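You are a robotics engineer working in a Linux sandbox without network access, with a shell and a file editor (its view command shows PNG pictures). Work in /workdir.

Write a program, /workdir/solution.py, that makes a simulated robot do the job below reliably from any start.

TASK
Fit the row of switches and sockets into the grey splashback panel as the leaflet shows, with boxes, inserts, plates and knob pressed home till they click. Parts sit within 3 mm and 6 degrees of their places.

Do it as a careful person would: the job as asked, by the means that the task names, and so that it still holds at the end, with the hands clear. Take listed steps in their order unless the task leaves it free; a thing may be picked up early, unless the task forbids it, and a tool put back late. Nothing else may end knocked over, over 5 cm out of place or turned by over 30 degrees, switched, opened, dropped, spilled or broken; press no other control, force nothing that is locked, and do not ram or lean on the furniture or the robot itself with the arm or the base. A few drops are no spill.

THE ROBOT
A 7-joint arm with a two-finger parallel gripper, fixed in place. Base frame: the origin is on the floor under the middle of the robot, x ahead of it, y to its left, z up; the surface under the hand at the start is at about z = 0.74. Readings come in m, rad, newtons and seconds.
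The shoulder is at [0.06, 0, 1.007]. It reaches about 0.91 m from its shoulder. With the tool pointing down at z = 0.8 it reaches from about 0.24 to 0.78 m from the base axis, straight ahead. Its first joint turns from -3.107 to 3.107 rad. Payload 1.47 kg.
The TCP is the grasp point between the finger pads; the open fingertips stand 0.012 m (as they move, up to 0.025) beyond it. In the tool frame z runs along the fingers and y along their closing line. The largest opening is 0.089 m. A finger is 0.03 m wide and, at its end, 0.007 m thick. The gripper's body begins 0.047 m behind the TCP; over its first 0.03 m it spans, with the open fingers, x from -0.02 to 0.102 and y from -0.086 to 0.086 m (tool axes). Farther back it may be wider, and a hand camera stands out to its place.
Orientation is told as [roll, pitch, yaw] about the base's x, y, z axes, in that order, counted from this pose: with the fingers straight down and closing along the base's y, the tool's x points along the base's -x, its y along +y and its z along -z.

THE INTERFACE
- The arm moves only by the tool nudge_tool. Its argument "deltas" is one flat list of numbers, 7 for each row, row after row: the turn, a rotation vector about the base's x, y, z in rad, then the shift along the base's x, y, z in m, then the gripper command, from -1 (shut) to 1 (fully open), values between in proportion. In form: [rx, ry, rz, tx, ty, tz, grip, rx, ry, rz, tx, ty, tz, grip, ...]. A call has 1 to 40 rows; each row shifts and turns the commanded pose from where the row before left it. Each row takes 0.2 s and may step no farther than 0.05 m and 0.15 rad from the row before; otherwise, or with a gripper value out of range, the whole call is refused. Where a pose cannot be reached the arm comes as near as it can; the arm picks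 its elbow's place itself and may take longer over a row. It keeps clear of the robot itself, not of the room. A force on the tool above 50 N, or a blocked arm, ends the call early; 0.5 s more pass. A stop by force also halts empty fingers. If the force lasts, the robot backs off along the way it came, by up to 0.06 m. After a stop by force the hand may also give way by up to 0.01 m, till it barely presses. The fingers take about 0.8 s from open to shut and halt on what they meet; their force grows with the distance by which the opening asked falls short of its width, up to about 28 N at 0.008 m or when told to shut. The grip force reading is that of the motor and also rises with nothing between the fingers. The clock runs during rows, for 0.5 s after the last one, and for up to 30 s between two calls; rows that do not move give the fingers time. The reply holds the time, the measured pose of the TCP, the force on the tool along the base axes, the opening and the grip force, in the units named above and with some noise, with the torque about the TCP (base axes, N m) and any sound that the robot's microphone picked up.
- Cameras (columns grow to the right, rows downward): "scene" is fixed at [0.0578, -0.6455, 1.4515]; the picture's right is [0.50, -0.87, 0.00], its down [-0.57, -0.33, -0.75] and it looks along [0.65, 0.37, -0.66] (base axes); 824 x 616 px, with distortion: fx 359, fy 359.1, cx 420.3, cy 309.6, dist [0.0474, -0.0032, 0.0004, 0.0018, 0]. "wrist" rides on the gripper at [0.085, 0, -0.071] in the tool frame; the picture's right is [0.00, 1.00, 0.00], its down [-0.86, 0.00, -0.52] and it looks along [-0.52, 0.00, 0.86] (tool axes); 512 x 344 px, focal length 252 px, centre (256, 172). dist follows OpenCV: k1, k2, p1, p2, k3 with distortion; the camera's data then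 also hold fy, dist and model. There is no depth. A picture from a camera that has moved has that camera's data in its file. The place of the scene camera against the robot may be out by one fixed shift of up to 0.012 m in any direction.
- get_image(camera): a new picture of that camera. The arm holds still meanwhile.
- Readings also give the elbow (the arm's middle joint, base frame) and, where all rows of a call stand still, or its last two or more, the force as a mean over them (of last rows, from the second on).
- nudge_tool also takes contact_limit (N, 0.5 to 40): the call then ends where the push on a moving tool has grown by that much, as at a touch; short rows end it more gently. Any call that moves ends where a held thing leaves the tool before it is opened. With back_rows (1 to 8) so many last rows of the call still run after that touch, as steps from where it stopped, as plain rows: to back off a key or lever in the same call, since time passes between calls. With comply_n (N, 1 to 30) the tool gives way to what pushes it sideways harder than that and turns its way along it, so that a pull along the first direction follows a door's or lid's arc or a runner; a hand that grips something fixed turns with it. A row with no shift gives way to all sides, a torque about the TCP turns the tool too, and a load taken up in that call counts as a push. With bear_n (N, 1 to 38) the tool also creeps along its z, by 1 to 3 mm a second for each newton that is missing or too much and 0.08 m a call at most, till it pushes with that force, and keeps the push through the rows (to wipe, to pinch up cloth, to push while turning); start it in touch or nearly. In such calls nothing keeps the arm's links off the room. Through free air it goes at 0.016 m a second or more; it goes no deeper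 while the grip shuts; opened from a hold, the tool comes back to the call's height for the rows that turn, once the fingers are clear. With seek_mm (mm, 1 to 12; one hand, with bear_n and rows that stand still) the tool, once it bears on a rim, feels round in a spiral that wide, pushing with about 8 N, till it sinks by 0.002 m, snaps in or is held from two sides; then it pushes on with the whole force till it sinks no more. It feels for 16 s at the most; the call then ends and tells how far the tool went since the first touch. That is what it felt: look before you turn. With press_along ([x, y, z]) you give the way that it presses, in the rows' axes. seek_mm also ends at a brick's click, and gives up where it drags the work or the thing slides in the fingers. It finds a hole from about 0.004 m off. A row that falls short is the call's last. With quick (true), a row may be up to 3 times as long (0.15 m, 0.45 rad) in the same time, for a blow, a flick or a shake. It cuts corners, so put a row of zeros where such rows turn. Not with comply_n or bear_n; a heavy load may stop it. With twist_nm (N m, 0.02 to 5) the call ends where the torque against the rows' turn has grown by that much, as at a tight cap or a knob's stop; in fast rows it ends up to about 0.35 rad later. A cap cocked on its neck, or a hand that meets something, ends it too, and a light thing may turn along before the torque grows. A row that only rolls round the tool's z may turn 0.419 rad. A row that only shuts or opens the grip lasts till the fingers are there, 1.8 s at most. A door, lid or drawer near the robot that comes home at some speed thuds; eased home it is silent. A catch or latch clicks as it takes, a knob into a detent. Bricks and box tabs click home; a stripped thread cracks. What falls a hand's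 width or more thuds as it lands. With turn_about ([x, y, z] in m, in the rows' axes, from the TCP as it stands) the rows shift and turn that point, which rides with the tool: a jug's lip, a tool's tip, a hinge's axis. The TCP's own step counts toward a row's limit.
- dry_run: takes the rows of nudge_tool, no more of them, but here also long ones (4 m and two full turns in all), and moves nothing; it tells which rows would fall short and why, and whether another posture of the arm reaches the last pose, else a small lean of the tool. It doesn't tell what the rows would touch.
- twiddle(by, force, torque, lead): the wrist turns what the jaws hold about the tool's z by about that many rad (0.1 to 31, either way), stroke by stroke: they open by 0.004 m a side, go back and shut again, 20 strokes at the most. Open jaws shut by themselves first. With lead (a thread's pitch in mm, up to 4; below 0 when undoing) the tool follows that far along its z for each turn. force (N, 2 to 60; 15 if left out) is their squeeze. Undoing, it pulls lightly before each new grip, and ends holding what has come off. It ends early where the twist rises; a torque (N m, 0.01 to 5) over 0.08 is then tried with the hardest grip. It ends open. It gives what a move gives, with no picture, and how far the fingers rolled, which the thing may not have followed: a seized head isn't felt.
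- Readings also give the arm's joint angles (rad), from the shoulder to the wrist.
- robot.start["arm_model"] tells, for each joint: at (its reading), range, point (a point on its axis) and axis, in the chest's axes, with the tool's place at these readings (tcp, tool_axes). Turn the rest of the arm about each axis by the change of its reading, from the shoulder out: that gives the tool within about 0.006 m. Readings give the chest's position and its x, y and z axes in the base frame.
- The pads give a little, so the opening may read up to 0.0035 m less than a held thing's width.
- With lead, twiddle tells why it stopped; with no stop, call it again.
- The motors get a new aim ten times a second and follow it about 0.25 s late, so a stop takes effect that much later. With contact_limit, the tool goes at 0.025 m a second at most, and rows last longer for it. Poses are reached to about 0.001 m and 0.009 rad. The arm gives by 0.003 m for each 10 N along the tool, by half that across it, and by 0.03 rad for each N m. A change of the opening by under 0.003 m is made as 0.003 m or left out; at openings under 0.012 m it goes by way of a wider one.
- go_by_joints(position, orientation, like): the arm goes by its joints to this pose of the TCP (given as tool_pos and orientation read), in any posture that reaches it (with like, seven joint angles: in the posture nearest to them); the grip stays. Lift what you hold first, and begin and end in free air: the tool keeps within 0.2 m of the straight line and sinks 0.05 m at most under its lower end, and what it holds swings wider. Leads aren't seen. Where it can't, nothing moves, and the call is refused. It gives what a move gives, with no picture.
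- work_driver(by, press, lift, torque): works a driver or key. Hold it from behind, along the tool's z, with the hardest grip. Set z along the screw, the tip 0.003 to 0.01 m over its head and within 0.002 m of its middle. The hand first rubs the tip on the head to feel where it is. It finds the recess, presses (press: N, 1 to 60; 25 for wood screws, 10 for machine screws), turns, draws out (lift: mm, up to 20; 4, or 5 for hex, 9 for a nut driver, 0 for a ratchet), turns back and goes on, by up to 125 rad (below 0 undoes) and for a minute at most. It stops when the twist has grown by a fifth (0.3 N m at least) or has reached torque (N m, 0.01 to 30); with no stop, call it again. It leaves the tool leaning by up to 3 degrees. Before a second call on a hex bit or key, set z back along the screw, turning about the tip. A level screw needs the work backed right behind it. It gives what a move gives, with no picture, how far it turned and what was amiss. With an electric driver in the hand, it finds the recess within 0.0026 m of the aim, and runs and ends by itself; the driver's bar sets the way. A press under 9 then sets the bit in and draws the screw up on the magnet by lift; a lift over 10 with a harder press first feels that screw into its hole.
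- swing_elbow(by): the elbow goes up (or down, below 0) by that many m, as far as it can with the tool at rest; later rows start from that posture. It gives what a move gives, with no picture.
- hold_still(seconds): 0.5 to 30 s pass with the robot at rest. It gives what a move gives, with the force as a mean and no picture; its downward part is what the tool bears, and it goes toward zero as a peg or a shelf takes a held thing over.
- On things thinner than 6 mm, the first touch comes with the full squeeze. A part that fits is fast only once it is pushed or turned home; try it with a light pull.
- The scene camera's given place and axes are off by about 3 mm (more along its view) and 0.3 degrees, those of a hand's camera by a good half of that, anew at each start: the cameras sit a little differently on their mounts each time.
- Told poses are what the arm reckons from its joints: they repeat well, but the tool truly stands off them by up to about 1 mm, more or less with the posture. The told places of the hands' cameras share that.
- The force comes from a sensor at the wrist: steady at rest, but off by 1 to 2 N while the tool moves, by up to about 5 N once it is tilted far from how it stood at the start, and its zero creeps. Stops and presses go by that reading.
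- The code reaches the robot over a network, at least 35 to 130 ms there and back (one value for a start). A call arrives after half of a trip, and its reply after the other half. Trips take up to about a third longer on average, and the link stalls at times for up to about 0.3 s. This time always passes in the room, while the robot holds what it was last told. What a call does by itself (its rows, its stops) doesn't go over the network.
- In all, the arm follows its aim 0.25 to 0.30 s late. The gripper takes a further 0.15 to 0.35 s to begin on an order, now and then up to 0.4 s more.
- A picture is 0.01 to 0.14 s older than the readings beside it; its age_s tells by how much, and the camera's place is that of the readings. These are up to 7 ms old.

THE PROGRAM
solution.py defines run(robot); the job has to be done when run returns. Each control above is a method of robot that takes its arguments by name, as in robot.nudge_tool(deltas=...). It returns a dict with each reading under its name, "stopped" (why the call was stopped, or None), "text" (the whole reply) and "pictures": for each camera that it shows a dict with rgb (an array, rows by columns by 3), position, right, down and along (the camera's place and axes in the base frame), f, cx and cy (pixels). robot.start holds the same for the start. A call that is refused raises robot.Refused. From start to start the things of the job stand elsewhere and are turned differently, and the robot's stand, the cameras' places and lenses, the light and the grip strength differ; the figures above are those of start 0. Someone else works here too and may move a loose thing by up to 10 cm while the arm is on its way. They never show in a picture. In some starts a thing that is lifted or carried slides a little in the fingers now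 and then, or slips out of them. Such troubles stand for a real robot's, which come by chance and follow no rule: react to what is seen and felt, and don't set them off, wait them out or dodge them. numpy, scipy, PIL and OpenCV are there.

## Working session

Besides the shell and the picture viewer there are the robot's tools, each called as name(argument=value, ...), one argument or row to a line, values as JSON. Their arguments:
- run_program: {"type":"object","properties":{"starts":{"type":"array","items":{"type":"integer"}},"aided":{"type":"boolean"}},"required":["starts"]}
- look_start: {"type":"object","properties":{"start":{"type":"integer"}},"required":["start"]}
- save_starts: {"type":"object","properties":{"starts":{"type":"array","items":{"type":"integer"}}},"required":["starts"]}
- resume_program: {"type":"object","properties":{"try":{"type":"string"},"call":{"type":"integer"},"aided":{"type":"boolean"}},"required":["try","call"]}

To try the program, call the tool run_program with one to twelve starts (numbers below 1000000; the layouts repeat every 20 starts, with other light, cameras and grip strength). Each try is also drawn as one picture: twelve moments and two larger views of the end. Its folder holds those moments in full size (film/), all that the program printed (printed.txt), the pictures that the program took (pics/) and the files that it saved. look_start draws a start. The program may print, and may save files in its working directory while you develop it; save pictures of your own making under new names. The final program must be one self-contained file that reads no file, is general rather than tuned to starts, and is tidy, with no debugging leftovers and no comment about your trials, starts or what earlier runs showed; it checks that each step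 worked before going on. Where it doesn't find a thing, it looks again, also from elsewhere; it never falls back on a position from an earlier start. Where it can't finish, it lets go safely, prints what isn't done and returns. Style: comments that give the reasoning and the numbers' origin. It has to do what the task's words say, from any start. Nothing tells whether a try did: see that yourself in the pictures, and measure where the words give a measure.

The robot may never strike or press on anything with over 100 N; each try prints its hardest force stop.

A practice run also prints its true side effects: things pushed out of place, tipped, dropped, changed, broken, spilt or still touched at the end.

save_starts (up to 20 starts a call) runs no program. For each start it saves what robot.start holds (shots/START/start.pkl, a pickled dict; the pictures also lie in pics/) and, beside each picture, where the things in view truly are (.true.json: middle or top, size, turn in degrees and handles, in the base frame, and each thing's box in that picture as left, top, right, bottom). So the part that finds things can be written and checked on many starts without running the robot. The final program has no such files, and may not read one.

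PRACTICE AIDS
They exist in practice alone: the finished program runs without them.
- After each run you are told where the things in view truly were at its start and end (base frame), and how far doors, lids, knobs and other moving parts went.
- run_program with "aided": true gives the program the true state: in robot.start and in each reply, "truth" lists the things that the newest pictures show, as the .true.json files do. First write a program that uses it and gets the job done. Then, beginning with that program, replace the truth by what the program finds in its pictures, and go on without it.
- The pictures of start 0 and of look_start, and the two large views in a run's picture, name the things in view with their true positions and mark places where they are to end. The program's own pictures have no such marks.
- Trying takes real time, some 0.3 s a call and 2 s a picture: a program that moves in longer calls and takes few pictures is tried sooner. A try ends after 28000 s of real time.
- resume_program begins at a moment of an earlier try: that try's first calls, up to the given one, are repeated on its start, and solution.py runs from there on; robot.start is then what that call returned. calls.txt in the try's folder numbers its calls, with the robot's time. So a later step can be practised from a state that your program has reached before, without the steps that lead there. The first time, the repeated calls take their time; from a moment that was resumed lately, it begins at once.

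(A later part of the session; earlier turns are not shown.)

```bash
cd /workdir && cat src/50_handle.py src/60_fit.py; cat tmp/mk.sh tmp/dev.py tmp/L
```

```text
# ---------------------------------------------------------------------------------------------
# Gripping.  A part is fitted from an upright grip.  One that lies out of reach of that, or too
# near something else, is first taken with a leaning or off-centre grip and laid on a free spot.
# ---------------------------------------------------------------------------------------------
HOVER = 0.09                # the last look at a part is from this far above its grip
Grasp = namedtuple("Grasp", "p R opening upright")


class Handler(Bench):
    def fitting_axes(self, held, goal):
        """The tool's axes that bring a held part to `goal`, the least twisted of those in reach."""
        if held.kind.round:
            level = rot(np.cross(held.R[:, 2], -UP))        # undoes a tilt in the fingers
            options = [tool_axes(self.panel.yaw + np.pi / 2) @ level]
        else:
            options = [goal.R @ rot_z(2 * np.pi * way / held.kind.ways) @ held.R.T
                       for way in range(held.kind.ways)]
        options = [(abs(to_polar(goal.p, R)[5]), R) for R in options]
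        twist, R = min(options, key=lambda option: option[0])
        return R if twist < TWIST_LIMIT - 0.3 else None

    def grip_pose(self, thing, heading, lean, shift):
        """Where the pads cover the part's middle (moved by `shift`) with their lowest corner at
        the height that the kind allows."""
        kind, R = thing.kind, tool_axes(heading, lean)
        low = kind.fit.tips if lean == 0 or kind in INSERTS else kind.fit.tips / 2 + 0.001
        depth, slope = kind.outlines[0].top - low, np.tan(abs(lean)) + 1e-6
        inward = (min(depth / slope, 0.03 * np.cos(lean)) - depth * slope) / 2
        side = 1.0 if lean >= 0 else -1.0
        corner = thing.p + (shift - side * inward) * unit(heading) + low * UP
        return corner - R @ [-side * 0.015, 0.0, tip_length(kind.fit.width)], R

    def plan_grasp(self, thing, goal):
        """The best free grip on a part that is to go to `goal`, or None."""
        kind, width = thing.kind, thing.kind.fit.width
        obstacles = [o for o in self.obstacles(but=thing) if o.distance(thing.p) < 0.2]
        if kind.round:
            headings, skews, shifts = azimuth(thing.p) + np.arange(-11, 12) / 4, [0.0], [0.0, 0.007]
        else:
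            headings = thing.yaw + np.arange(np.pi / 2, 2.4 * np.pi, kind.repeats)
            skews, shifts = [0.0, 0.15, -0.15, 0.3, -0.3], [0.0, 0.007, 0.014]
        shifts = shifts + [-shift for shift in shifts[1:]]
        hands = {gap: hand_points(width + 2 * gap) for gap in (0.008, 0.004)}
        for upright in (True, False):
            best, least = None, np.inf
            for heading, skew, lean, shift in product(
                    headings, [0.0] if upright else skews,
                    [0.0] if upright else np.arange(-7, 8) * 0.14, shifts[:]):
                p, R = self.grip_pose(thing, heading + skew, lean, shift)
                cost = (2 * abs(lean) + 4 * abs(skew) + 60 * abs(shift)
                        + 0.2 * abs(to_polar(p, R)[5]))
                if cost > least or not (reachable(p, R) and reachable(p + 0.07 * UP, R)):
                    continue
                if upright:
                    fitting = self.fitting_axes(thing.seen_from(p, R), goal)
                    if fitting is None or abs(shift) > 0.01:
                        continue
                    cost += 0.2 * abs(to_polar(goal.p, fitting)[5])
                # The part should not be hidden behind the panel in the last look at it.
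                cost += 1.5 * np.mean(screened(thing.corners(), p + HOVER * UP + R @ CAMERA_AT,
                                               self.panel))
                for gap, hand in hands.items():
                    points = p + hand @ R.T
                    room = min([0.012] + [o.distance(points).min() for o in obstacles])
                    total = cost + 120 * (0.012 - room) + 150 * (0.008 - gap)
                    if room > 0.002 and points[-40:, 2].min() > TABLE + 0.012 and total < least:
                        best, least = Grasp(p, R, width + 2 * gap, upright), total
            if best:
                return best
        return None

    def approach(self, thing, goal):
        """Goes over a part and looks at it again, until the grip suits what is seen.  Gives the
        part and the grip, or None if it is not there."""
        grasp = self.plan_grasp(thing, goal)
        for _ in range(4):
            if grasp is None:
                raise Trouble(f"there is no room to grip the {thing.kind.name}")
            self.arm.set_opening(MAX_OPENING)
            self.travel(grasp.p + HOVER * UP, grasp.R)
            seen = [t for t in self.notice(self.look(), thing.p, 0.16) if t.kind is thing.kind]
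            if not seen:
                self.loose = [t for t in self.loose if t is not thing]
                return None
            thing = max(seen, key=lambda t: t.score - 3 * np.linalg.norm(t.p - thing.p))
            last, grasp = grasp, self.plan_grasp(thing, goal)
            if grasp and thing.score > 0.55 and np.linalg.norm(grasp.p - last.p) < 0.03:
                return thing, grasp
        self.loose.remove(thing)
        return None

    def grip(self, thing, grasp):
        """Lowers the open fingers round the part, shuts them and checks what they hold."""
        arm, width = self.arm, thing.kind.fit.width
        arm.set_opening(grasp.opening)
        self.travel(grasp.p + 0.055 * UP, grasp.R)
        if not arm.line(grasp.p, step=0.005, contact_limit=6.0) and arm.p[2] > grasp.p[2] + 0.002:
            arm.rise(0.05)
            raise Trouble(f"the fingers met something beside the {thing.kind.name}")
        arm.set_opening(0.0)
        if abs(arm.opening - width) > 0.005:
            arm.set_opening(max(grasp.opening, arm.opening + 0.006))
            arm.rise(0.05)
            raise Trouble(f"the fingers did not close on the {thing.kind.name} as they should")
        self.loose = [t for t in self.loose if t is not thing]
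        # The pads centre the part and square it up.
        held = thing.seen_from(arm.p, arm.R)
        held.p[1] = 0.0
        if not thing.kind.round:
            askew = wrap(thing.yaw - np.arctan2(arm.R[1, 1], arm.R[0, 1]), np.pi / 2)
            held.R = arm.R.T @ rot_z(-askew) @ thing.R
        self.held = held

    def let_go(self, gap=0.004):
        """Opens the fingers and lifts them off the part; gives the part."""
        arm = self.arm
        thing, self.held = self.held.moved(arm.p, arm.R), None
        arm.set_opening(min(arm.opening + 2 * gap, MAX_OPENING))
        arm.rise(0.03, step=0.01)
        return thing

    def lay_aside(self):
        """Lays the held part on the nearest spot with room round it for an upright grip."""
        arm, thing = self.arm, self.held.moved(self.arm.p, self.arm.R)
        obstacles, stance = self.obstacles(), to_polar(*arm.aim)
        spots = ground_grid(self.panel.p, 0.7, 0.02, self.panel.p[2]).reshape(-1, 3)
        reach = np.linalg.norm((spots - SHOULDER)[:, :2], axis=1)
        room = np.min([o.distance(spots) for o in obstacles], 0) - np.max(thing.kind.half)
        cost = np.linalg.norm(spots - thing.p, axis=1) - 8 * np.minimum(room, 0.055)
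        usable = (self.ground.find_simplex(spots[:, :2]) >= 0) & (reach < 0.69) & (room > 0.01)
        for spot in spots[usable][np.argsort(cost[usable])]:
            R = rot_z(azimuth(spot) - stance[0]) @ arm.aim[1]
            p = spot - R @ self.held.p
            if reachable(p, R) and self.clearance(p + self.body() @ R.T, obstacles) > 0.008:
                break
        else:
            raise Trouble(f"there is no free spot for the {thing.kind.name}")
        self.travel(p + 0.012 * UP, R)
        arm.feel_down(0.016, limit=3.0)
        self.check_hold()
        thing = self.let_go()
        thing = Thing(thing.kind, at_height(thing.p, spot[2]), rot_z(thing.yaw))
        thing.match = thing.likeness = thing.visible = 1.0
        self.loose.append(thing)

    def fetch(self, goal):
        """Ends with a part of the goal's kind in an upright grip."""
        surveys = 0
        for _ in range(12):
            candidates = self.candidates(goal.kind)
            if not candidates:
                if surveys == 2:
                    break
                surveys += 1
                self.survey()
                continue
            # Of the boxes, take the one nearest to the robot: that makes room for the others.
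            sure = candidates[:self.still_wanted(goal.kind)]
            found = self.approach(min(sure, key=lambda t: radius(t.p) - t.score), goal)
            if found:
                self.grip(*found)
                if found[1].upright:
                    return
                self.lay_aside()
        raise Missing(f"the {goal.kind.name} is not to be found")


# ---------------------------------------------------------------------------------------------
# Fitting.
# ---------------------------------------------------------------------------------------------
# The leaflet's steps in order, with each part's place in the row from left to right.
STEPS = [*[(BOX, x) for x in SLOTS], *zip(INSERTS, SLOTS), (FRAME, 0.0), *zip(PLATES, SLOTS),
         (KNOB, SLOTS[1])]


class Fitter(Handler):
    def measure_held(self, goal):
        """Looks at the part in the fingers, in front of the row so that it stands out."""
        arm, kind = self.arm, self.held.kind
        held = Thing(CLOSE_UP.get(kind, kind), self.held.p, self.held.R)
        R = self.fitting_axes(held, goal)
        self.travel(goal.world([0.0, -0.09, 0.1 - kind.fit.seat]) - R @ held.p, R)
        view = self.look()
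        view.show_between_fingers()

        def fitted(guess, shifts, turns, reaches):
            freedom = np.r_[np.abs(held.R.T) @ shifts, np.abs(held.R.T) @ turns]
            return view.fit(guess.moved(arm.p, arm.R), freedom, reaches=reaches)

        # Mostly it sits as it was gripped; else it has slid along the pads or turned between them.
        best = fitted(held, [0.0015, 0.0003, 0.0003], [0.005] * 3, (5, 4, 2.5, 1.5, 1.5))
        enough, pivot = best.match + 0.15, tip_length(arm.opening) * UP
        for slid, pitch in product((0.0, 0.004), (0.0, 0.12, -0.12)):
            if best.match > 0.72:
                break
            guess = Thing(held.kind, held.p + slid * UP - pivot, held.R).moved(pivot, rot([0, pitch, 0]))
            thing = fitted(guess, [0.002, 0.0004, 0.0015], [0.01, 0.04, 0.01], (9, 6, 4, 2.5, 1.5, 1.5))
            if thing.match > max(best.match, enough):
                best = thing
        log('  match', best.match, enough - 0.15)
        if best.match > 0.45:
            self.held = Thing(kind, best.p, best.R).seen_from(arm.p, arm.R)
        return best.match > 0.45

    def lower_in(self, goal):
        """Lowers the held part into its place; tells whether it went in.  The clearances are
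        about 0.5 mm, and a push sideways would tip the part or unseat the one below.  So where
        it lands on the rim it is lifted and tried, lightly, at the next spot of a spiral."""
        arm, fit = self.arm, goal.kind.fit
        R = self.fitting_axes(self.held, goal)
        seated = goal.p - R @ self.held.p
        above = seated + (fit.rim + 0.002 - fit.seat) * UP

        def level():
            return arm.p[2] - seated[2] + fit.seat

        self.travel(above, R)
        arm.settle(above, R)
        for n in range(1, 15):
            arm.feel_down(level() - fit.caught + 0.002, step=0.001)
            self.check_hold()
            log('   try', n, (goal.local(self.held.moved(arm.p, arm.R).p) + fit.seat * UP) * 1e3, turn_between(R, arm.R)[2] * 1e3)
            if level() < fit.caught:
                if not arm.reply["stopped"]:
                    arm.feel_down(level() - fit.release, limit=5.0, step=0.002)
                    self.check_hold()
                return True
            arm.follow([(at_height(arm.p, above[2]), arm.R),
                        (above + 0.00045 * np.sqrt(n) * unit(2.4 * n), R)])
        arm.rise(0.01)
        return False

    def press_home(self, goal):
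        """Presses on the part's middle, harder step by step, until it has clicked and so has
        anything under it that came loose.  Gives how high it then stands above its seat."""
        arm, fit = self.arm, goal.kind.fit
        wanted = sum(thing.kind is not FRAME for thing in {*self.fitted, goal})
        pad = goal.world([0.0, 0.0, fit.pad])
        clear = goal.p[2] + goal.kind.height + 0.012
        arm.rise(max(clear - arm.tip_height, 0.0))
        arm.set_opening(fit.spread)
        arm.follow([(at_height(pad, arm.p[2]), arm.aim[1]),
                    (pad + (0.012 + tip_length(fit.spread)) * UP, arm.aim[1])], step=0.01)
        arm.feel_down(0.017)
        proud = arm.tip_height - pad[2]
        log('  touch', proud * 1e3)
        # A box that sits askew would be pushed right through its hole.
        if -0.003 < proud < (0.003 if goal.kind is BOX else 0.008):
            proud = arm.press((22.0, 30.0, 38.0), lambda: arm.clicks >= wanted) - pad[2]
        log('  proud', proud * 1e3, arm.clicks, wanted)
        arm.rise(clear - arm.tip_height)
        return proud, arm.clicks >= wanted

    def frame_is_down(self, goal):
        """The frame has no catch: it drops over the inserts' metal plates, or else rests 4 mm
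        higher on them.  Feels both ends."""
        arm, highest = self.arm, 0.0
        arm.set_opening(0.0)
        for x in (-0.141, 0.141):
            pad = goal.world([x, 0.0, FRAME.height])
            self.travel(pad + (0.016 + tip_length(0.0)) * UP, tool_axes(goal.yaw + np.pi / 2))
            arm.feel_down(0.02)
            highest = max(highest, arm.tip_height - pad[2])
            log('frame end', (arm.tip_height - pad[2]) * 1e3)
        arm.rise(0.015)
        return highest < 0.0014

    def take_back(self, goal, proud):
        """Lifts a part that has not gone home off its place, to start afresh with it."""
        thing = Thing(goal.kind, goal.p + proud * UP, goal.R)
        heading = np.arctan2(self.arm.R[1, 0], self.arm.R[0, 0])
        p, R = self.grip_pose(thing, heading, 0.0, 0.0)
        self.grip(thing, Grasp(p, R, goal.kind.fit.width + 0.009, True))
        self.arm.rise(0.02, step=0.004)
        self.lay_aside()

    def fit_part(self, goal):
        self.fetch(goal)
        for _ in range(2):
            self.measure_held(goal)
            if self.lower_in(goal):
                break
        else:
            raise Trouble(f"the {goal.kind.name} does not go in")
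        self.let_go()
        if goal.kind is FRAME:
            if not self.frame_is_down(goal):
                raise Missing("the frame is high")
        else:
            proud, clicked = self.press_home(goal)
            if not (abs(proud) < 0.002 and clicked or abs(proud) < 0.0006):
                self.take_back(goal, proud)
                raise Trouble(f"the {goal.kind.name} did not click home")
        self.fitted.append(goal)

    def do_job(self):
        """Gives the names of the parts that could not be fitted."""
        if self.panel is None:
            self.measure_panel()
            self.survey()
        for kind, x in STEPS[len(self.fitted):]:
            goal = Thing(kind, self.panel.world([x, 0.0, kind.fit.seat]), self.panel.R)
            for _ in range(6):
                try:
                    if self.held:
                        self.lay_aside()
                    self.fit_part(goal)
                    break
                except Missing as trouble:
                    print(trouble)
                    return
                except Dropped as drop:
                    print(drop)
                    self.arm.rise(0.03)
                    self.arm.set_opening(MAX_OPENING)
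                    view = self.look_down(azimuth(drop.thing.p), radius(drop.thing.p))
                    self.notice(view, drop.thing.p, 0.2)
                    log('DROP at', self.panel.local(drop.thing.p) * 1e3, _err(drop.thing))
                except Trouble as trouble:
                    print(trouble)
            else:
                return


def run(robot):
    fitter = Fitter(robot)
    try:
        fitter.do_job()
    except Trouble as trouble:
        print(trouble)
    fitter.arm.set_opening(MAX_OPENING)
    fitter.look_down(azimuth(fitter.panel.p), radius(fitter.panel.p))
#!/bin/bash
# usage: mk.sh [-r RUN CALL] [experiment.py ...] -> solution.py = library + harness (+ experiment)
cd /workdir
cat src/[0-8]*.py tmp/dev.py > solution.py
if [ "$1" = "-r" ]; then echo "_RESUME=('$2',$3)" >> solution.py; shift 3; fi
if [ $# -gt 0 ]; then cat "$@" >> solution.py; fi
python3 -c "import ast;ast.parse(open('/workdir/solution.py').read())"

# ------------------------------------------------------------------ dev harness
import pickle,time,traceback,functools
np.set_printoptions(precision=1,suppress=True,linewidth=200)
_L=open('log.txt','w'); _D={'n':0,'calls':0,'truth':None,'job':None,'t':0}
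def _f(x):
    if isinstance(x,(float,np.floating)): return '%.4f'%x
    return str(x)
def log(*a): print('[%d|%.0f]'%(_D['calls'],_D['t']),*map(_f,a),file=_L,flush=True)
_print=print
def print(*a,**k):
    _print(*a,**k)
    if 'file' not in k: log('PRINT',*a)
class _Robot:
    def __init__(s,r): s._r=r; s.start=r.start; s.Refused=r.Refused
    def __getattr__(s,name):
        f=getattr(s._r,name)
        def g(**k):
            r=f(**k); _D['calls']+=1; _D['t']=r.get('t',_D['t'])
            if 'truth' in r: _D['truth']=r['truth']
            st=r.get('stopped')
            if st and 'changed by as much' not in st: log('STOPPED',name,st[:230])
            if r.get('heard') and r['heard']!='snap': log('heard',r['heard'])
            if 'short' in r['text'] and not st: log('TEXT',r['text'].split('chest axes')[-1].split('\n',1)[-1][:400].replace('\n',' / '))
            if name=='get_image':
                j=_D['job']; _D['n']+=1; a=j.arm; who=[f.name for f in traceback.extract_stack()[:-1] if f.name not in('look','w','look_down')][-1]
                pickle.dump(dict(pic=r['pictures'][k['camera']],truth=r.get('truth'),reply={k:v for k,v in a.reply.items() if k not in('truth','pictures')},tag=who,mount=j.mount,gains=j.gains,panel=j.panel and (j.panel.p,j.panel.R),held=j.held and (j.held.kind.name,j.held.p,j.held.R),fitted=[(t.kind.name,t.p) for t in j.fitted]),open('d_%03d_%s.pkl'%(_D['n'],who),'wb'))
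            return r
        return g
def _true(thing):
    key=thing.kind.name.split(); T=[t for t in _D['truth'] or [] if key[0] in t['name'] and key[-1] in t['name']]
    if not T: return None
    return min(T,key=lambda t:np.linalg.norm(t['centre']-thing.p))
def _err(thing):
    t=_true(thing)
    if t is None: return 'no truth'
    e=np.array(t['centre'])-thing.world([0,0,thing.kind.height/2])
    return 'true-est %s yaw %.1f tilt %s'%(_D['job'].panel.R.T@e*1e3,0 if thing.kind.round else np.degrees(wrap(np.radians(t['yaw'])-thing.yaw,2*np.pi/thing.kind.ways)),t['tilt'])
def _after(cls,name,fn):
    f=getattr(cls,name)
    def w(self,*a,**k):
        t0=time.time(); before=self.held if hasattr(self,'held') else None
        try: r=f(self,*a,**k)
        except Trouble as e: log('TROUBLE in',name,e); raise
        fn(self,r,a,before,time.time()-t0); return r
    setattr(cls,name,w)
def _mp(s,r,a,b,dt):
    log('panel',s.panel.p*1e3,'yaw',s.panel.yaw,'mount',s.mount*1e3,'gains',np.round(s.gains,3)*100,'%.0fs'%dt)
_after(Fitter,'measure_panel',_mp)
def _sv(s,r,a,b,dt):
    log('survey %.0fs'%dt,[(t.kind.name[:5],round(float(t.score),2)) for t in s.loose])
_after(Fitter,'survey',_sv)
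def _ap(s,r,a,b,dt):
    if not r: log('approach',a[0].kind.name,'NOT THERE'); return
    t,g=r; c=to_polar(g.p,g.R)
    log('approach #%d'%_D['n'],t.kind.name,'score %.2f'%t.score,_err(t),'r %.2f lean %.2f twist %.2f'%(c[1],np.hypot(c[3],c[4]),c[5]),'open %.0f'%(g.opening*1e3),'upright' if g.upright else 'RELOCATE','%.1fs'%dt)
_after(Fitter,'approach',_ap)
_after(Fitter,'grip',lambda s,r,a,b,dt:log('  grip %.1f'%(s.arm.opening*1e3),'F',s.arm.force,'q',np.array(s.arm.reply['joint angles'])))
def _mh(s,r,a,b,dt):
    t=s.held.moved(s.arm.p,s.arm.R)
    log('  held #%d'%_D['n'],r,'shift',(s.held.p-b.p)*1e3,'turn',turn_between(b.R,s.held.R)*1e3,_err(t),'open %.1f'%(s.arm.opening*1e3))
_after(Fitter,'measure_held',_mh)
def _li(s,r,a,b,dt):
    t=s.held.moved(s.arm.p,s.arm.R); log('  lower',r,a[0].local(t.p)*1e3,'F',s.arm.force)
_after(Fitter,'lower_in',_li)
_after(Fitter,'press_home',lambda s,r,a,b,dt:log('  pressed',_err(a[0])))
_after(Fitter,'lay_aside',lambda s,r,a,b,dt:log('  laid aside at',s.panel.local(s.loose[-1].p)*1e3))
import io,os
_KINDS={k.name:k for k in [BOX,FRAME,KNOB,PANEL,LEAFLET,*INSERTS,*PLATES]}
def _pack(x):
    if isinstance(x,Thing): return ('THING',x.kind.name,{k:_pack(v) for k,v in x.__dict__.items() if k!='kind'})
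    if isinstance(x,list): return [_pack(y) for y in x]
    return x
def _unpack(x):
    if isinstance(x,tuple) and len(x)==3 and isinstance(x[0],str) and x[0]=='THING':
        t=Thing(_KINDS[x[1]],np.zeros(3),np.eye(3)); t.__dict__.update({k:_unpack(v) for k,v in x[2].items()}); return t
    if isinstance(x,list): return [_unpack(y) for y in x]
    return x
def _snap(s,why):
    n=_D['calls']; pickle.dump(({k:_pack(v) for k,v in s.__dict__.items() if k not in('robot','arm')},s.arm.aim,s.arm.grip,s.arm.clicks),open('s_%04d.pkl'%n,'wb')); log('SNAP',n,why)
def _before(cls,name,fn):
    f=getattr(cls,name)
    def w(self,*a,**k): fn(self,a); return f(self,*a,**k)
    setattr(cls,name,w)
_before(Fitter,'fit_part',lambda s,a:_snap(s,'fit_part '+a[0].kind.name))
_RESUME=None
_init=Fitter.__init__
def _i(s,robot):
    _D['job']=s; _init(s,robot)
    if _RESUME:
        import glob
        st,s.arm.aim,s.arm.grip,*c=pickle.load(open(glob.glob('/workdir/runs/%s*/s_%04d.pkl'%_RESUME)[0],'rb')); s.arm.clicks=c[0] if c else sum(f[1]!='cover frame' for f in st['fitted'])
        s.__dict__.update({k:_unpack(v) for k,v in st.items()}); _D['calls']=_RESUME[1]
Fitter.__init__=_i
_run=run
def run(robot):
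    t0=time.time()
    try: _run(_Robot(robot))
    except Exception: log(traceback.format_exc()); raise
    j=_D['job']; bad=[]
    if _D['truth']:
        L=[t for t in _D['truth'] if t['name']=='leaflet']
        if L and j.leaflet: log('leaflet est-true',j.panel.R.T@(j.leaflet.p-L[0]['centre'])*1e3,'yaw',np.degrees(wrap(j.leaflet.yaw-np.radians(L[0]['yaw']),np.pi)))
        for step in [STEPS[8:]]:
            for kind,x in step:
                g=Thing(kind,j.panel.world([x,0,kind.fit.seat]),j.panel.R); t=_true(g); log('final',kind.name,_err(g),t and t['foot_top_z'])
                if t is None or np.linalg.norm(t['centre']-g.world([0,0,kind.height/2]))>0.0026 or t['tilt']>1 or (not kind.round and abs(wrap(np.radians(t['yaw'])-g.yaw,2*np.pi/kind.ways))>.05): bad.append(kind.name)
    log('RESULT','fitted',len(j.fitted),'bad',bad,'real %.0fs'%(time.time()-t0))
#!/bin/bash
# usage: L [run] [grep] -> log of a run (default: last)
d=$(ls -d /workdir/runs/${1:-}* | tail -1); grep -E "${2:-.}" $d/log.txt | cut -c1-${3:-220}
```

```bash
cd /workdir && tmp/mk.sh && tail -3 solution.py && nproc && ls runs | tail -5
```

```text
                g=Thing(kind,j.panel.world([x,0,kind.fit.seat]),j.panel.R); t=_true(g); log('final',kind.name,_err(g),t and t['foot_top_z'])
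                if t is None or np.linalg.norm(t['centre']-g.world([0,0,kind.height/2]))>0.0026 or t['tilt']>1 or (not kind.round and abs(wrap(np.radians(t['yaw'])-g.yaw,2*np.pi/kind.ways))>.05): bad.append(kind.name)
    log('RESULT','fitted',len(j.fitted),'bad',bad,'real %.0fs'%(time.time()-t0))
2
020_start116
021_start104
021_start116
022_start112
023_start116
```

run_program(
  starts=[121,122,123,124,125,126],
  aided=true,
)

```text
start 121: the program ran to its end; ended at 370 s after 198 calls; force stops 0; side effects: none; picture: runs/024_start121/film.png
truly, at the start (base frame, m): cover frame middle [0.412, 0.21, 0.746], turned -49.0 degrees; flush box middle [0.472, 0.493, 0.758], turned 139.0 degrees; flush box middle [0.121, 0.448, 0.758], turned 28.0 degrees; flush box middle [0.286, 0.511, 0.758], turned -76.0 degrees; flush box middle [0.166, 0.556, 0.758], turned 8.0 degrees; red light switch insert middle [0.594, 0.368, 0.758], turned 33.0 degrees; blue dimmer insert middle [0.552, 0.053, 0.766], turned -146.0 degrees; black socket insert middle [0.661, 0.156, 0.758], turned 3.0 degrees; green aerial insert middle [0.683, -0.056, 0.758], turned -44.0 degrees; rocker plate middle [0.719, 0.268, 0.748], turned 106.0 degrees; dimmer plate middle [0.36, 0.602, 0.746], turned -25.0 degrees; socket plate middle [0.901, 0.075, 0.748], turned -131.0 degrees; aerial plate middle [0.273, 0.679, 0.748], turned -81.0 degrees; dimmer knob middle [0.749, -0.119, 0.747], turned 155.0 degrees
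truly, at the end (base frame, m): cover frame middle [0.412, 0.21, 0.746], turned -49.0 degrees; flush box middle [0.47, 0.494, 0.758], turned 141.0 degrees; flush box middle [0.411, 0.392, 0.78], turned -8.0 degrees; flush box middle [0.461, 0.342, 0.78], turned -100.0 degrees; flush box middle [0.468, 0.491, 0.797], turned -15.0 degrees; red light switch insert middle [0.594, 0.368, 0.758], turned 33.0 degrees; blue dimmer insert middle [0.552, 0.053, 0.766], turned -146.0 degrees; black socket insert middle [0.661, 0.156, 0.758], turned 3.0 degrees; green aerial insert middle [0.683, -0.056, 0.758], turned -44.0 degrees; rocker plate middle [0.719, 0.268, 0.748], turned 106.0 degrees; dimmer plate middle [0.36, 0.602, 0.746], turned -25.0 degrees; socket plate middle [0.901, 0.075, 0.748], turned -131.0 degrees; aerial plate middle [0.273, 0.679, 0.748], turned -81.0 degrees; dimmer knob middle [0.749, -0.119, 0.747], turned 155.0 degrees; leaflet middle [0.636, 0.58, 0.873], turned -47.0 degrees
the fingers did not close on the box as they should
the fingers met something beside the box
the fingers met something beside the box
the box is not to be found

start 122: the program ran to its end; ended at 1394 s after 944 calls; force stops 0; side effects: none; picture: runs/024_start122/film.png
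truly, at the start (base frame, m): cover frame middle [0.377, 0.16, 0.746], turned -39.0 degrees; flush box middle [0.219, 0.317, 0.758], turned -40.0 degrees; flush box middle [0.117, 0.376, 0.758], turned -49.0 degrees; flush box middle [0.264, 0.405, 0.758], turned 141.0 degrees; flush box middle [0.176, 0.46, 0.758], turned -25.0 degrees; red light switch insert middle [0.541, -0.053, 0.758], turned 103.0 degrees; blue dimmer insert middle [0.769, -0.045, 0.766], turned 70.0 degrees; black socket insert middle [0.651, 0.287, 0.758], turned 133.0 degrees; green aerial insert middle [0.704, -0.144, 0.758], turned 64.0 degrees; rocker plate middle [0.677, 0.022, 0.748], turned 154.0 degrees; dimmer plate middle [0.258, 0.684, 0.746], turned -119.0 degrees; socket plate middle [0.609, 0.127, 0.748], turned 0.0 degrees; aerial plate middle [0.263, 0.563, 0.748], turned -65.0 degrees; dimmer knob middle [0.718, 0.127, 0.747], turned 150.0 degrees
truly, at the end (base frame, m): cover frame middle [0.451, 0.281, 0.803], turned -45.0 degrees; blue dimmer insert middle [0.425, 0.306, 0.801], turned 134.0 degrees; rocker plate middle [0.376, 0.357, 0.812], turned -46.0 degrees; dimmer plate middle [0.425, 0.306, 0.81], turned -135.0 degrees; socket plate middle [0.476, 0.256, 0.812], turned -45.0 degrees; aerial plate middle [0.526, 0.206, 0.812], turned -45.0 degrees; dimmer knob middle [0.425, 0.306, 0.824], turned -174.0 degrees; leaflet middle [0.69, 0.492, 0.873], turned -42.0 degrees
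the dimmer plate does not go in
the socket plate does not go in
the socket plate does not go in
the socket plate does not go in
the socket plate does not go in
the socket plate does not go in
the aerial plate did not click home

start 123: the program ran to its end; ended at 998 s after 603 calls; force stops 0; side effects: none; picture: runs/024_start123/film.png
truly, at the start (base frame, m): cover frame middle [0.306, 0.281, 0.746], turned -47.0 degrees; flush box middle [0.141, 0.434, 0.758], turned -90.0 degrees; flush box middle [0.002, 0.585, 0.758], turned 70.0 degrees; flush box middle [0.466, 0.51, 0.758], turned 39.0 degrees; flush box middle [0.241, 0.59, 0.758], turned -12.0 degrees; red light switch insert middle [0.662, -0.072, 0.758], turned 21.0 degrees; blue dimmer insert middle [0.508, 0.109, 0.766], turned -76.0 degrees; black socket insert middle [0.64, 0.169, 0.758], turned 170.0 degrees; green aerial insert middle [0.588, 0.03, 0.758], turned -33.0 degrees; rocker plate middle [0.641, 0.336, 0.748], turned 172.0 degrees; dimmer plate middle [0.389, 0.571, 0.746], turned 13.0 degrees; socket plate middle [0.788, 0.319, 0.748], turned -166.0 degrees; aerial plate middle [0.332, 0.661, 0.748], turned 28.0 degrees; dimmer knob middle [0.727, 0.012, 0.747], turned -178.0 degrees
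truly, at the end (base frame, m): cover frame middle [0.451, 0.352, 0.803], turned -45.0 degrees; blue dimmer insert middle [0.425, 0.378, 0.801], turned -45.0 degrees; black socket insert middle [0.477, 0.326, 0.793], turned 135.0 degrees; green aerial insert middle [0.526, 0.277, 0.793], turned -45.0 degrees; rocker plate middle [0.376, 0.427, 0.812], turned -45.0 degrees; dimmer plate middle [0.425, 0.378, 0.81], turned -45.0 degrees; socket plate middle [0.37, 0.213, 0.748], turned 131.0 degrees; aerial plate middle [0.332, 0.661, 0.748], turned 28.0 degrees; dimmer knob middle [0.727, 0.012, 0.747], turned -178.0 degrees; leaflet middle [0.619, 0.603, 0.873], turned -49.0 degrees
the dimmer plate did not click home
the socket plate did not click home
the socket plate did not click home
the socket plate did not click home
the socket plate did not click home
the socket plate did not click home
the socket plate did not click home

start 124: the program ran to its end; ended at 453 s after 259 calls; force stops 0; side effects: none; picture: runs/024_start124/film.png
truly, at the start (base frame, m): cover frame middle [0.309, 0.232, 0.746], turned -44.0 degrees; flush box middle [0.431, 0.452, 0.758], turned 41.0 degrees; flush box middle [0.006, 0.522, 0.758], turned 167.0 degrees; flush box middle [0.229, 0.567, 0.758], turned -75.0 degrees; flush box middle [0.103, 0.44, 0.758], turned 126.0 degrees; red light switch insert middle [0.478, 0.082, 0.758], turned -19.0 degrees; blue dimmer insert middle [0.524, 0.37, 0.766], turned -62.0 degrees; black socket insert middle [0.749, 0.044, 0.758], turned 39.0 degrees; green aerial insert middle [0.536, -0.021, 0.758], turned -94.0 degrees; rocker plate middle [0.644, 0.102, 0.748], turned -32.0 degrees; dimmer plate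 middle [0.379, 0.545, 0.746], turned -37.0 degrees; socket plate middle [0.7, 0.187, 0.748], turned -150.0 degrees; aerial plate middle [0.179, 0.691, 0.748], turned -104.0 degrees; leaflet middle [0.545, 0.644, 0.873], turned -47.0 degrees
truly, at the end (base frame, m): cover frame middle [0.309, 0.232, 0.746], turned -44.0 degrees; flush box middle [0.12, 0.471, 0.758], turned 42.0 degrees; flush box middle [0.355, 0.371, 0.758], turned 105.0 degrees; flush box middle [0.229, 0.567, 0.758], turned -75.0 degrees; flush box middle [0.305, 0.427, 0.78], turned 90.0 degrees; red light switch insert middle [0.478, 0.082, 0.758], turned -19.0 degrees; blue dimmer insert middle [0.524, 0.37, 0.766], turned -62.0 degrees; black socket insert middle [0.749, 0.044, 0.758], turned 39.0 degrees; green aerial insert middle [0.536, -0.021, 0.758], turned -94.0 degrees; rocker plate middle [0.644, 0.102, 0.748], turned -32.0 degrees; dimmer plate middle [0.379, 0.545, 0.746], turned -37.0 degrees; socket plate middle [0.7, 0.187, 0.748], turned -150.0 degrees; aerial plate middle [0.179, 0.691, 0.748], turned -104.0 degrees; dimmer knob middle [0.545, 0.235, 0.747], turned -118.0 degrees; leaflet middle [0.545, 0.644, 0.873], turned -47.0 degrees
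the box slipped out of the fingers
the box did not click home
the box did not click home
the box did not click home
the box did not click home
the box did not click home

start 125: the program ran to its end; ended at 416 s after 252 calls; force stops 0; side effects: none; picture: runs/024_start125/film.png
truly, at the start (base frame, m): cover frame middle [0.272, 0.281, 0.746], turned -45.0 degrees; flush box middle [0.057, 0.448, 0.758], turned -92.0 degrees; flush box middle [-0.036, 0.537, 0.758], turned -30.0 degrees; flush box middle [0.416, 0.482, 0.758], turned 136.0 degrees; flush box middle [0.245, 0.546, 0.758], turned -124.0 degrees; red light switch insert middle [0.554, 0.338, 0.758], turned 143.0 degrees; blue dimmer insert middle [0.418, 0.081, 0.766], turned -77.0 degrees; black socket insert middle [0.6, 0.209, 0.758], turned -175.0 degrees; green aerial insert middle [0.496, -0.021, 0.758], turned 69.0 degrees; rocker plate middle [0.735, 0.283, 0.748], turned -133.0 degrees; dimmer plate middle [0.052, 0.635, 0.746], turned -119.0 degrees; socket plate middle [0.749, 0.107, 0.748], turned -151.0 degrees; aerial plate middle [0.213, 0.788, 0.748], turned 4.0 degrees; dimmer knob middle [0.562, 0.038, 0.747], turned -160.0 degrees
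truly, at the end (base frame, m): cover frame middle [0.272, 0.281, 0.746], turned -45.0 degrees; flush box middle [0.18, 0.532, 0.758], turned -85.0 degrees; flush box middle [0.305, 0.427, 0.78], turned -87.0 degrees; flush box middle [0.416, 0.482, 0.758], turned 136.0 degrees; flush box middle [0.361, 0.379, 0.758], turned -174.0 degrees; red light switch insert middle [0.554, 0.338, 0.758], turned 143.0 degrees; blue dimmer insert middle [0.418, 0.081, 0.766], turned -77.0 degrees; black socket insert middle [0.6, 0.209, 0.758], turned -175.0 degrees; green aerial insert middle [0.496, -0.021, 0.758], turned 69.0 degrees; rocker plate middle [0.735, 0.283, 0.748], turned -133.0 degrees; dimmer plate middle [0.052, 0.635, 0.746], turned -119.0 degrees; socket plate middle [0.749, 0.107, 0.748], turned -151.0 degrees; aerial plate middle [0.213, 0.788, 0.748], turned 4.0 degrees; dimmer knob middle [0.562, 0.038, 0.747], turned -160.0 degrees; leaflet middle [0.61, 0.592, 0.873], turned -48.0 degrees
the fingers met something beside the box
the fingers did not close on the box as they should
the box did not click home
the box did not click home
the box did not click home
the box did not click home

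start 126: the program ran to its end; ended at 481 s after 280 calls; force stops 1, the hardest at 50 N; side effects: none; picture: runs/024_start126/film.png
truly, at the start (base frame, m): cover frame middle [0.399, 0.234, 0.746], turned -49.0 degrees; flush box middle [0.192, 0.384, 0.758], turned -128.0 degrees; flush box middle [0.077, 0.542, 0.758], turned 150.0 degrees; flush box middle [0.168, 0.591, 0.758], turned 35.0 degrees; flush box middle [0.277, 0.619, 0.758], turned -140.0 degrees; red light switch insert middle [0.622, 0.406, 0.758], turned -164.0 degrees; blue dimmer insert middle [0.597, 0.056, 0.766], turned -124.0 degrees; black socket insert middle [0.645, 0.156, 0.758], turned 150.0 degrees; green aerial insert middle [0.696, -0.003, 0.758], turned -27.0 degrees; rocker plate middle [0.838, 0.084, 0.748], turned -105.0 degrees; dimmer plate middle [0.37, 0.515, 0.746], turned -120.0 degrees; socket plate middle [0.748, 0.19, 0.748], turned -54.0 degrees; aerial plate middle [0.243, 0.467, 0.748], turned 5.0 degrees; dimmer knob middle [0.777, -0.096, 0.747], turned -150.0 degrees
truly, at the end (base frame, m): cover frame middle [0.486, 0.316, 0.806], turned -45.0 degrees; red light switch insert middle [0.411, 0.392, 0.793], turned -45.0 degrees; blue dimmer insert middle [0.461, 0.342, 0.802], turned -45.0 degrees; black socket insert middle [0.512, 0.292, 0.793], turned 135.0 degrees; green aerial insert middle [0.562, 0.241, 0.793], turned -45.0 degrees; rocker plate middle [0.838, 0.084, 0.748], turned -105.0 degrees; dimmer plate middle [0.37, 0.515, 0.746], turned -120.0 degrees; socket plate middle [0.748, 0.19, 0.748], turned -54.0 degrees; aerial plate middle [0.243, 0.467, 0.748], turned 5.0 degrees; dimmer knob middle [0.777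, -0.096, 0.747], turned -150.0 degrees; leaflet middle [0.698, 0.577, 0.873], turned -41.0 degrees
the red insert slipped out of the fingers
the frame is high
```

```bash
cd /workdir; tmp/L 024_start121 . 200
```

```text
[20|33] panel [486.3 317.  740.1] yaw -0.7862 mount [ 1.1 -0.2  1.3 -1.5 -1.4 -0.9] gains [ 99.  100.   97.8] 21s
[41|76] survey 41s [('knob', 0.26), ('cover', 0.68), ('knob', 0.43), ('box', 1.0), ('box', 0.93), ('knob', 0.42), ('box', 1.0), ('aeria', 0.88), ('dimme', 1.0), ('box', 0.93), ('rocke', 0.98), ('red i
[41|76] SNAP 41 fit_part box
[43|84] approach #18 box score 1.00 true-est [ 0.2 -0.3 -0.6] yaw 0.0 tilt 0 r 0.45 lean 0.00 twist 0.00 open 86 upright 4.3s
[47|93]   grip 69.2 F [ 0.  -0.4  0. ] q [ 1.   0.3  0.4  2.3 -0.2  0.6  0.2]
[49|97]   match 0.6852 0.6852
[49|97]   held #19 True shift [-0.3 -0.6  0.2] turn [0.6 5.2 0. ] true-est [ 0.3  0.3 -0.1] yaw 0.0 tilt 0 open 69.2
[53|103]    try 1 [-0.3  0.6 53.8] 0.9595
[55|107]    try 2 [-0.1 -0.4 49.8] 0.9863
[56|109]   lower True [-0.2 -0.1 19.2] F [-0.3 -0.6  0. ]
[62|118]   touch 1.6021
[63|120]     bear 22.0000 0.7657 [-4.1 -3.8 23.1]
[64|121]     bear 30.0000 0.7647 [-6.7 -7.6 33.9]
[65|122]   proud -0.0997 1 1
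[66|123]   pressed true-est [ 0.2 -0.2 -0.3] yaw 0.0 tilt 0
[66|123] SNAP 66 fit_part box
[69|128] approach #20 box score 1.00 true-est [-0.1 -0.4 -0.6] yaw 0.0 tilt 0 r 0.56 lean 0.00 twist 0.00 open 86 upright 2.8s
[75|139] TROUBLE in grip the fingers did not close on the box as they should
[75|139] PRINT the fingers did not close on the box as they should
[75|139] SNAP 75 fit_part box
[80|144] approach #22 box score 0.98 true-est [ 0.1 -0.8 -0.6] yaw 0.0 tilt 0 r 0.62 lean 0.00 twist 0.00 open 86 upright 4.1s
[84|152]   grip 69.2 F [-0.2 -0.6  0.1] q [ 1.   0.8  0.3  1.6 -0.3  0.9  0.2]
[86|157]   match 0.7222 0.7222
[86|157]   held #23 True shift [-0.7 -0.4 -0. ] turn [1.7 5.7 0. ] true-est [-0.   0.2 -0.5] yaw 0.0 tilt 1 open 69.2
[92|165]    try 1 [ 0.8 -0.1 49.4] -1.9985
[93|167]   lower True [ 0.9  0.1 26.1] F [-0.2 -0.1  0.9]
[99|176]   touch 1.7053
[100|178]     bear 22.0000 0.7655 [-5.9 -5.3 23.6]
[101|179]     bear 30.0000 0.7644 [-8.2 -7.1 34.1]
[102|180]   proud -0.3992 2 2
[103|181]   pressed true-est [-0.1 -0.2 -0.3] yaw 0.0 tilt 0
[103|181] SNAP 103 fit_part box
[106|186] approach #24 box score 1.00 true-est [ 0.5 -0.8 -0.6] yaw 0.0 tilt 0 r 0.57 lean 0.00 twist 0.00 open 86 upright 3.3s
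[110|195]   grip 68.0 F [-0.4 -0.4  0.2] q [ 1.   0.6  0.4  1.8 -0.3  0.8  0.2]
[112|201]   match 0.6852 0.6852
[112|201]   held #25 True shift [-0.3 -0.4  0.1] turn [ 5.5  5.3 -0.1] true-est [-0.2  0.4 -0.3] yaw 0.0 tilt 1 open 68.0
[118|209]    try 1 [ 0.6  1.5 52. ] -3.9963
[120|212]    try 2 [ 0.2  0.1 52.3] -4.9953
[122|216]    try 3 [ 1.1  0.1 51.8] -5.0404
[123|218]   lower True [ 0.9  1.3 27.5] F [-0.3 -0.6  1.2]
[129|226]   touch 22.1023
[129|226]   proud 22.1023 2 3
[130|227]   pressed true-est [ 1.1 -1.5 19.7] yaw 0.0 tilt 30
[134|235] TROUBLE in grip the fingers met something beside the box
[134|235] PRINT the fingers met something beside the box
[134|235] SNAP 134 fit_part box
[137|243] approach #26 box score 0.98 true-est [ 0.1  0.2 -0.6] yaw 0.0 tilt 0 r 0.64 lean 0.00 twist 0.00 open 86 upright 6.8s
[141|252] TROUBLE in grip the fingers met something beside the box
[141|252] PRINT the fingers met something beside the box
[141|252] SNAP 141 fit_part box
[144|255] approach box NOT THERE
[146|258] approach box NOT THERE
[166|301] survey 37s [('knob', 0.16), ('knob', 0.25), ('knob', 0.16), ('cover', 0.6), ('cover', 0.4), ('aeria', 1.0), ('dimme', 0.98), ('knob', 0.26), ('black', 1.0), ('red i', 0.96), ('box', 0.42), (
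[168|307] approach box NOT THERE
[188|351] survey 42s [('knob', 0.25), ('cover', 0.4), ('knob', 0.26), ('cover', 0.62), ('aeria', 1.0), ('dimme', 0.85), ('knob', 0.3), ('black', 0.98), ('box', 0.45), ('rocke', 1.0), ('socke', 0.96), 
[196|366] approach box NOT THERE
[196|366] PRINT the box is not to be found
[198|370] leaflet est-true [ -6.8 -19.   -3.1] yaw -0.9614
[198|370] final cover frame true-est [  23.2 -128.1  -57.1] yaw -4.0 tilt 0 [0.74, 0.752]
[198|370] final rocker plate true-est [305.6 130.1 -63.7] yaw 151.0 tilt 0 [0.74, 0.755]
[198|370] final dimmer plate true-est [-255.4  112.1  -64.4] yaw 20.0 tilt 0 [0.74, 0.752]
[198|370] final socket plate true-est [428.8 122.5 -63.8] yaw -86.0 tilt 0 [0.74, 0.755]
[198|370] final aerial plate true-est [-513.4  104.9  -63.8] yaw -36.0 tilt 0 [0.74, 0.755]
[198|370] final knob true-est [ 529.6 -122.1  -77.6] yaw 0.0 tilt 0 [0.74, 0.755]
[198|370] RESULT fitted 2 bad ['cover frame', 'rocker plate', 'dimmer plate', 'socket plate', 'aerial plate', 'knob'] real 280s
```

```bash
cd /workdir && tmp/L 024_start124 . 200 | head -90
```

```text
[20|33] panel [380.9 351.8 740. ] yaw -0.7895 mount [ 1.9  0.9 -2.5 -2.3  2.2  0.7] gains [ 96.4 100.  102.4] 19s
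[41|74] survey 42s [('red i', 0.89), ('cover', 0.84), ('cover', 0.37), ('box', 0.89), ('knob', 0.22), ('box', 0.96), ('box', 0.96), ('box', 0.96), ('blue ', 0.92), ('aeria', 0.91), ('black', 0.6), ('d
[41|74] SNAP 41 fit_part box
[43|82] approach #18 box score 0.98 true-est [-0.7 -0.6 -0.5] yaw 0.0 tilt 0 r 0.44 lean 0.00 twist -0.00 open 86 upright 4.1s
[47|90]   grip 68.4 F [0.1 0.1 0.6] q [ 1.1  0.2  0.3  2.4 -0.2  0.6  0.1]
[49|93]   match 0.7222 0.7222
[49|93]   held #19 True shift [-0.2  0.   0.1] turn [-1.   4.7 -0. ] true-est [-0.  -0.   0.2] yaw 0.0 tilt 0 open 68.4
[55|102]    try 1 [-0.3 -0.2 50.3] 2.3004
[56|103]   lower True [-0.4 -0.  19. ] F [0.4 0.2 0.1]
[62|113]   touch 1.5000
[63|114]     bear 22.0000 0.7658 [-2.1 -3.8 22.9]
[64|116]     bear 30.0000 0.7645 [-4.5 -8.  33. ]
[65|117]   proud -0.1993 1 1
[66|118]   pressed true-est [-0.3 -0.9 -0.2] yaw 0.0 tilt 0
[66|118] SNAP 66 fit_part box
[69|123] approach #20 box score 1.00 true-est [-0.2 -0.7 -0.5] yaw 0.0 tilt 0 r 0.53 lean 0.00 twist -0.00 open 86 upright 3.3s
[73|131]   grip 68.1 F [ 0.5 -0.2  0.6] q [ 1.2  0.5  0.5  2.  -0.3  0.7  0.2]
[75|136]   match 0.6667 0.6667
[75|136]   held #21 True shift [ 0.4  0.3 -0.2] turn [ 2.7 -4.9 -0. ] true-est [-0.8 -0.5 -0.3] yaw 0.0 tilt 0 open 68.1
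[79|143]    try 1 [-0.5  1.  52.9] -5.7155
[81|147]    try 2 [-0.2  0.2 52.8] 1.2823
[83|151]    try 3 [-0.3 -1.  52.5] 2.3142
[85|155]    try 4 [-0.2  1.1 52.2] 0.2979
[87|159]    try 5 [-0.1 -0.7 52.5] 0.2979
[89|162]    try 6 [ 0.3 -0.3 53.7] 0.2979
[91|166]    try 7 [-0.2  0.9 51.6] 0.2954
[92|167]   lower True [-0.7  0.9 28.5] F [-0.9  0.8  0.1]
[98|176]   touch 21.8007
[98|176]   proud 21.8007 1 2
[99|177]   pressed true-est [ 0.8 -2.1 19.8] yaw 0.0 tilt 30
[103|186]   grip 67.3 F [0.2 0.3 0.6] q [ 0.7  0.2  0.2  2.2 -0.1  0.7  0.2]
[104|188] STOPPED nudge_tool stopped in row 6: the held thing left the tool; the commanded pose is now the measured one
[105|189] STOPPED nudge_tool stopped in row 4: the held thing left the tool; the commanded pose is now the measured one
[105|189] TROUBLE in lay_aside the box slipped out of the fingers
[105|189] PRINT the box slipped out of the fingers
[109|194] DROP at [-79.9  -6.7  64. ] true-est [-26.9   5.8 -42.5] yaw 0.0 tilt 0
[109|194] SNAP 109 fit_part box
[111|198] approach #23 box score 1.00 true-est [-0.8 -0.3 -0.5] yaw 0.0 tilt 0 r 0.58 lean 0.00 twist -0.00 open 86 upright 2.4s
[115|206]   grip 68.8 F [0.6 0.1 0.5] q [ 0.7  0.6  0.2  1.7 -0.2  0.8  0.1]
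[117|210]   match 0.7037 0.7037
[117|210]   held #24 True shift [ 0.7 -0.1  0.3] turn [-0.3 15.2  0. ] true-est [-0.6 -0.1  0.8] yaw 0.0 tilt 1 open 68.4
[120|215]    try 1 [ 0.   0.3 50. ] 2.3634
[121|217]   lower True [ 0.2 -0.5 18.6] F [0.6 0.  0.2]
[127|225]   touch 15.3015
[127|225]   proud 15.3015 1 2
[128|226]   pressed true-est [ -0.6  -6.3 -22.2] yaw 0.0 tilt 0
[132|234]   grip 68.4 F [ 0.  -0.5  3. ] q [ 0.6  0.3  0.3  2.2 -0.1  0.7  0.2]
[137|245]   laid aside at [-268.7 -101.1    0. ]
[137|245] PRINT the box did not click home
[137|245] SNAP 137 fit_part box
[140|247] approach #25 box score 1.00 true-est [-0.4 -0.5 -0.5] yaw 0.0 tilt 0 r 0.48 lean 0.00 twist -0.00 open 86 upright 1.9s
[144|255]   grip 68.1 F [0.7 0.3 0.5] q [ 0.9  0.4  0.5  2.2 -0.3  0.6  0.2]
[146|259]   match 0.6296 0.6296
[146|259]   held #26 True shift [-0.  -0.4  0. ] turn [-0.9 -0.3  0. ] true-est [-0.3  0.1 -0.5] yaw 0.0 tilt 1 open 68.1
[149|265]    try 1 [ 0.4 -0.7 50.2] 2.3060
[150|267]   lower True [ 0.7 -0.7 19. ] F [0.5 0.2 0.4]
[156|275]   touch 15.1000
[156|275]   proud 15.1000 1 2
[157|276]   pressed true-est [ -0.6  -4.9 -22.2] yaw 0.0 tilt 0
[161|284]   grip 68.1 F [ 0.2 -1.   5. ] q [ 0.6  0.3  0.3  2.2 -0.1  0.7  0.2]
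[166|295]   laid aside at [-269.7 -100.9    0. ]
[166|295] PRINT the box did not click home
[166|295] SNAP 166 fit_part box
[169|298] approach #27 box score 1.00 true-est [-0.6 -0.2 -0.5] yaw 0.0 tilt 0 r 0.48 lean 0.00 twist -0.00 open 86 upright 2.2s
[173|306]   grip 69.2 F [0.8 0.3 0.8] q [ 0.9  0.4  0.5  2.2 -0.3  0.6  0.2]
[175|310]   match 0.6852 0.6852
[175|310]   held #28 True shift [-0.2  0.2 -0.1] turn [ 0.1  2.4 -0. ] true-est [-0.2  0.3  0.4] yaw 0.0 tilt 0 open 69.2
[180|317]    try 1 [-0.2  0.2 49.2] 2.2978
[181|319]   lower True [ 0.2  0.6 20.3] F [0.4 0.1 0.5]
[187|328]   touch 15.4003
[187|328]   proud 15.4003 1 2
[188|329]   pressed true-est [  2.9  -5.6 -22.2] yaw 0.0 tilt 0
[192|337]   grip 68.4 F [-0.1  0.2  3.3] q [ 0.5  0.3  0.4  2.2 -0.1  0.7  0.2]
[197|347]   laid aside at [-268.8 -101.3    0. ]
[197|347] PRINT the box did not click home
[197|347] SNAP 197 fit_part box
[200|350] approach #29 box score 1.00 true-est [-0.4 -0.6 -0.5] yaw 0.0 tilt 0 r 0.48 lean 0.00 twist -0.00 open 86 upright 2.5s
[204|358]   grip 69.6 F [0.4 0.1 0.8] q [ 0.9  0.4  0.6  2.2 -0.4  0.6  0.3]
[206|362]   match 0.7037 0.7037
[206|362]   held #30 True shift [-0.4 -0.  -0.2] turn [-1.4 -4.  -0. ] true-est [-0.7  0.2  0. ] yaw 0.0 tilt 0 open 69.6
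[210|368]    try 1 [-0.2  0.  49.9] -1.6980
[211|370]   lower True [-0.4  0.4 19.7] F [0.5 0.  0.3]
[217|379]   touch 15.1024
[217|379]   proud 15.1024 1 2
[218|380]   pressed true-est [  3.6  -4.9 -22.2] yaw 0.0 tilt 0
[222|388]   grip 69.6 F [-0.3 -0.7  3.1] q [ 0.5  0.3  0.4  2.2 -0.2  0.7  0.2]
[227|398]   laid aside at [-268.4 -100.7    0. ]
[227|398] PRINT the box did not click home
[227|398] SNAP 227 fit_part box
[230|401] approach #31 box score 0.98 true-est [-0.4 -0.6 -0.5] yaw 0.0 tilt 0 r 0.48 lean 0.00 twist 0.00 open 86 upright 3.0s
```

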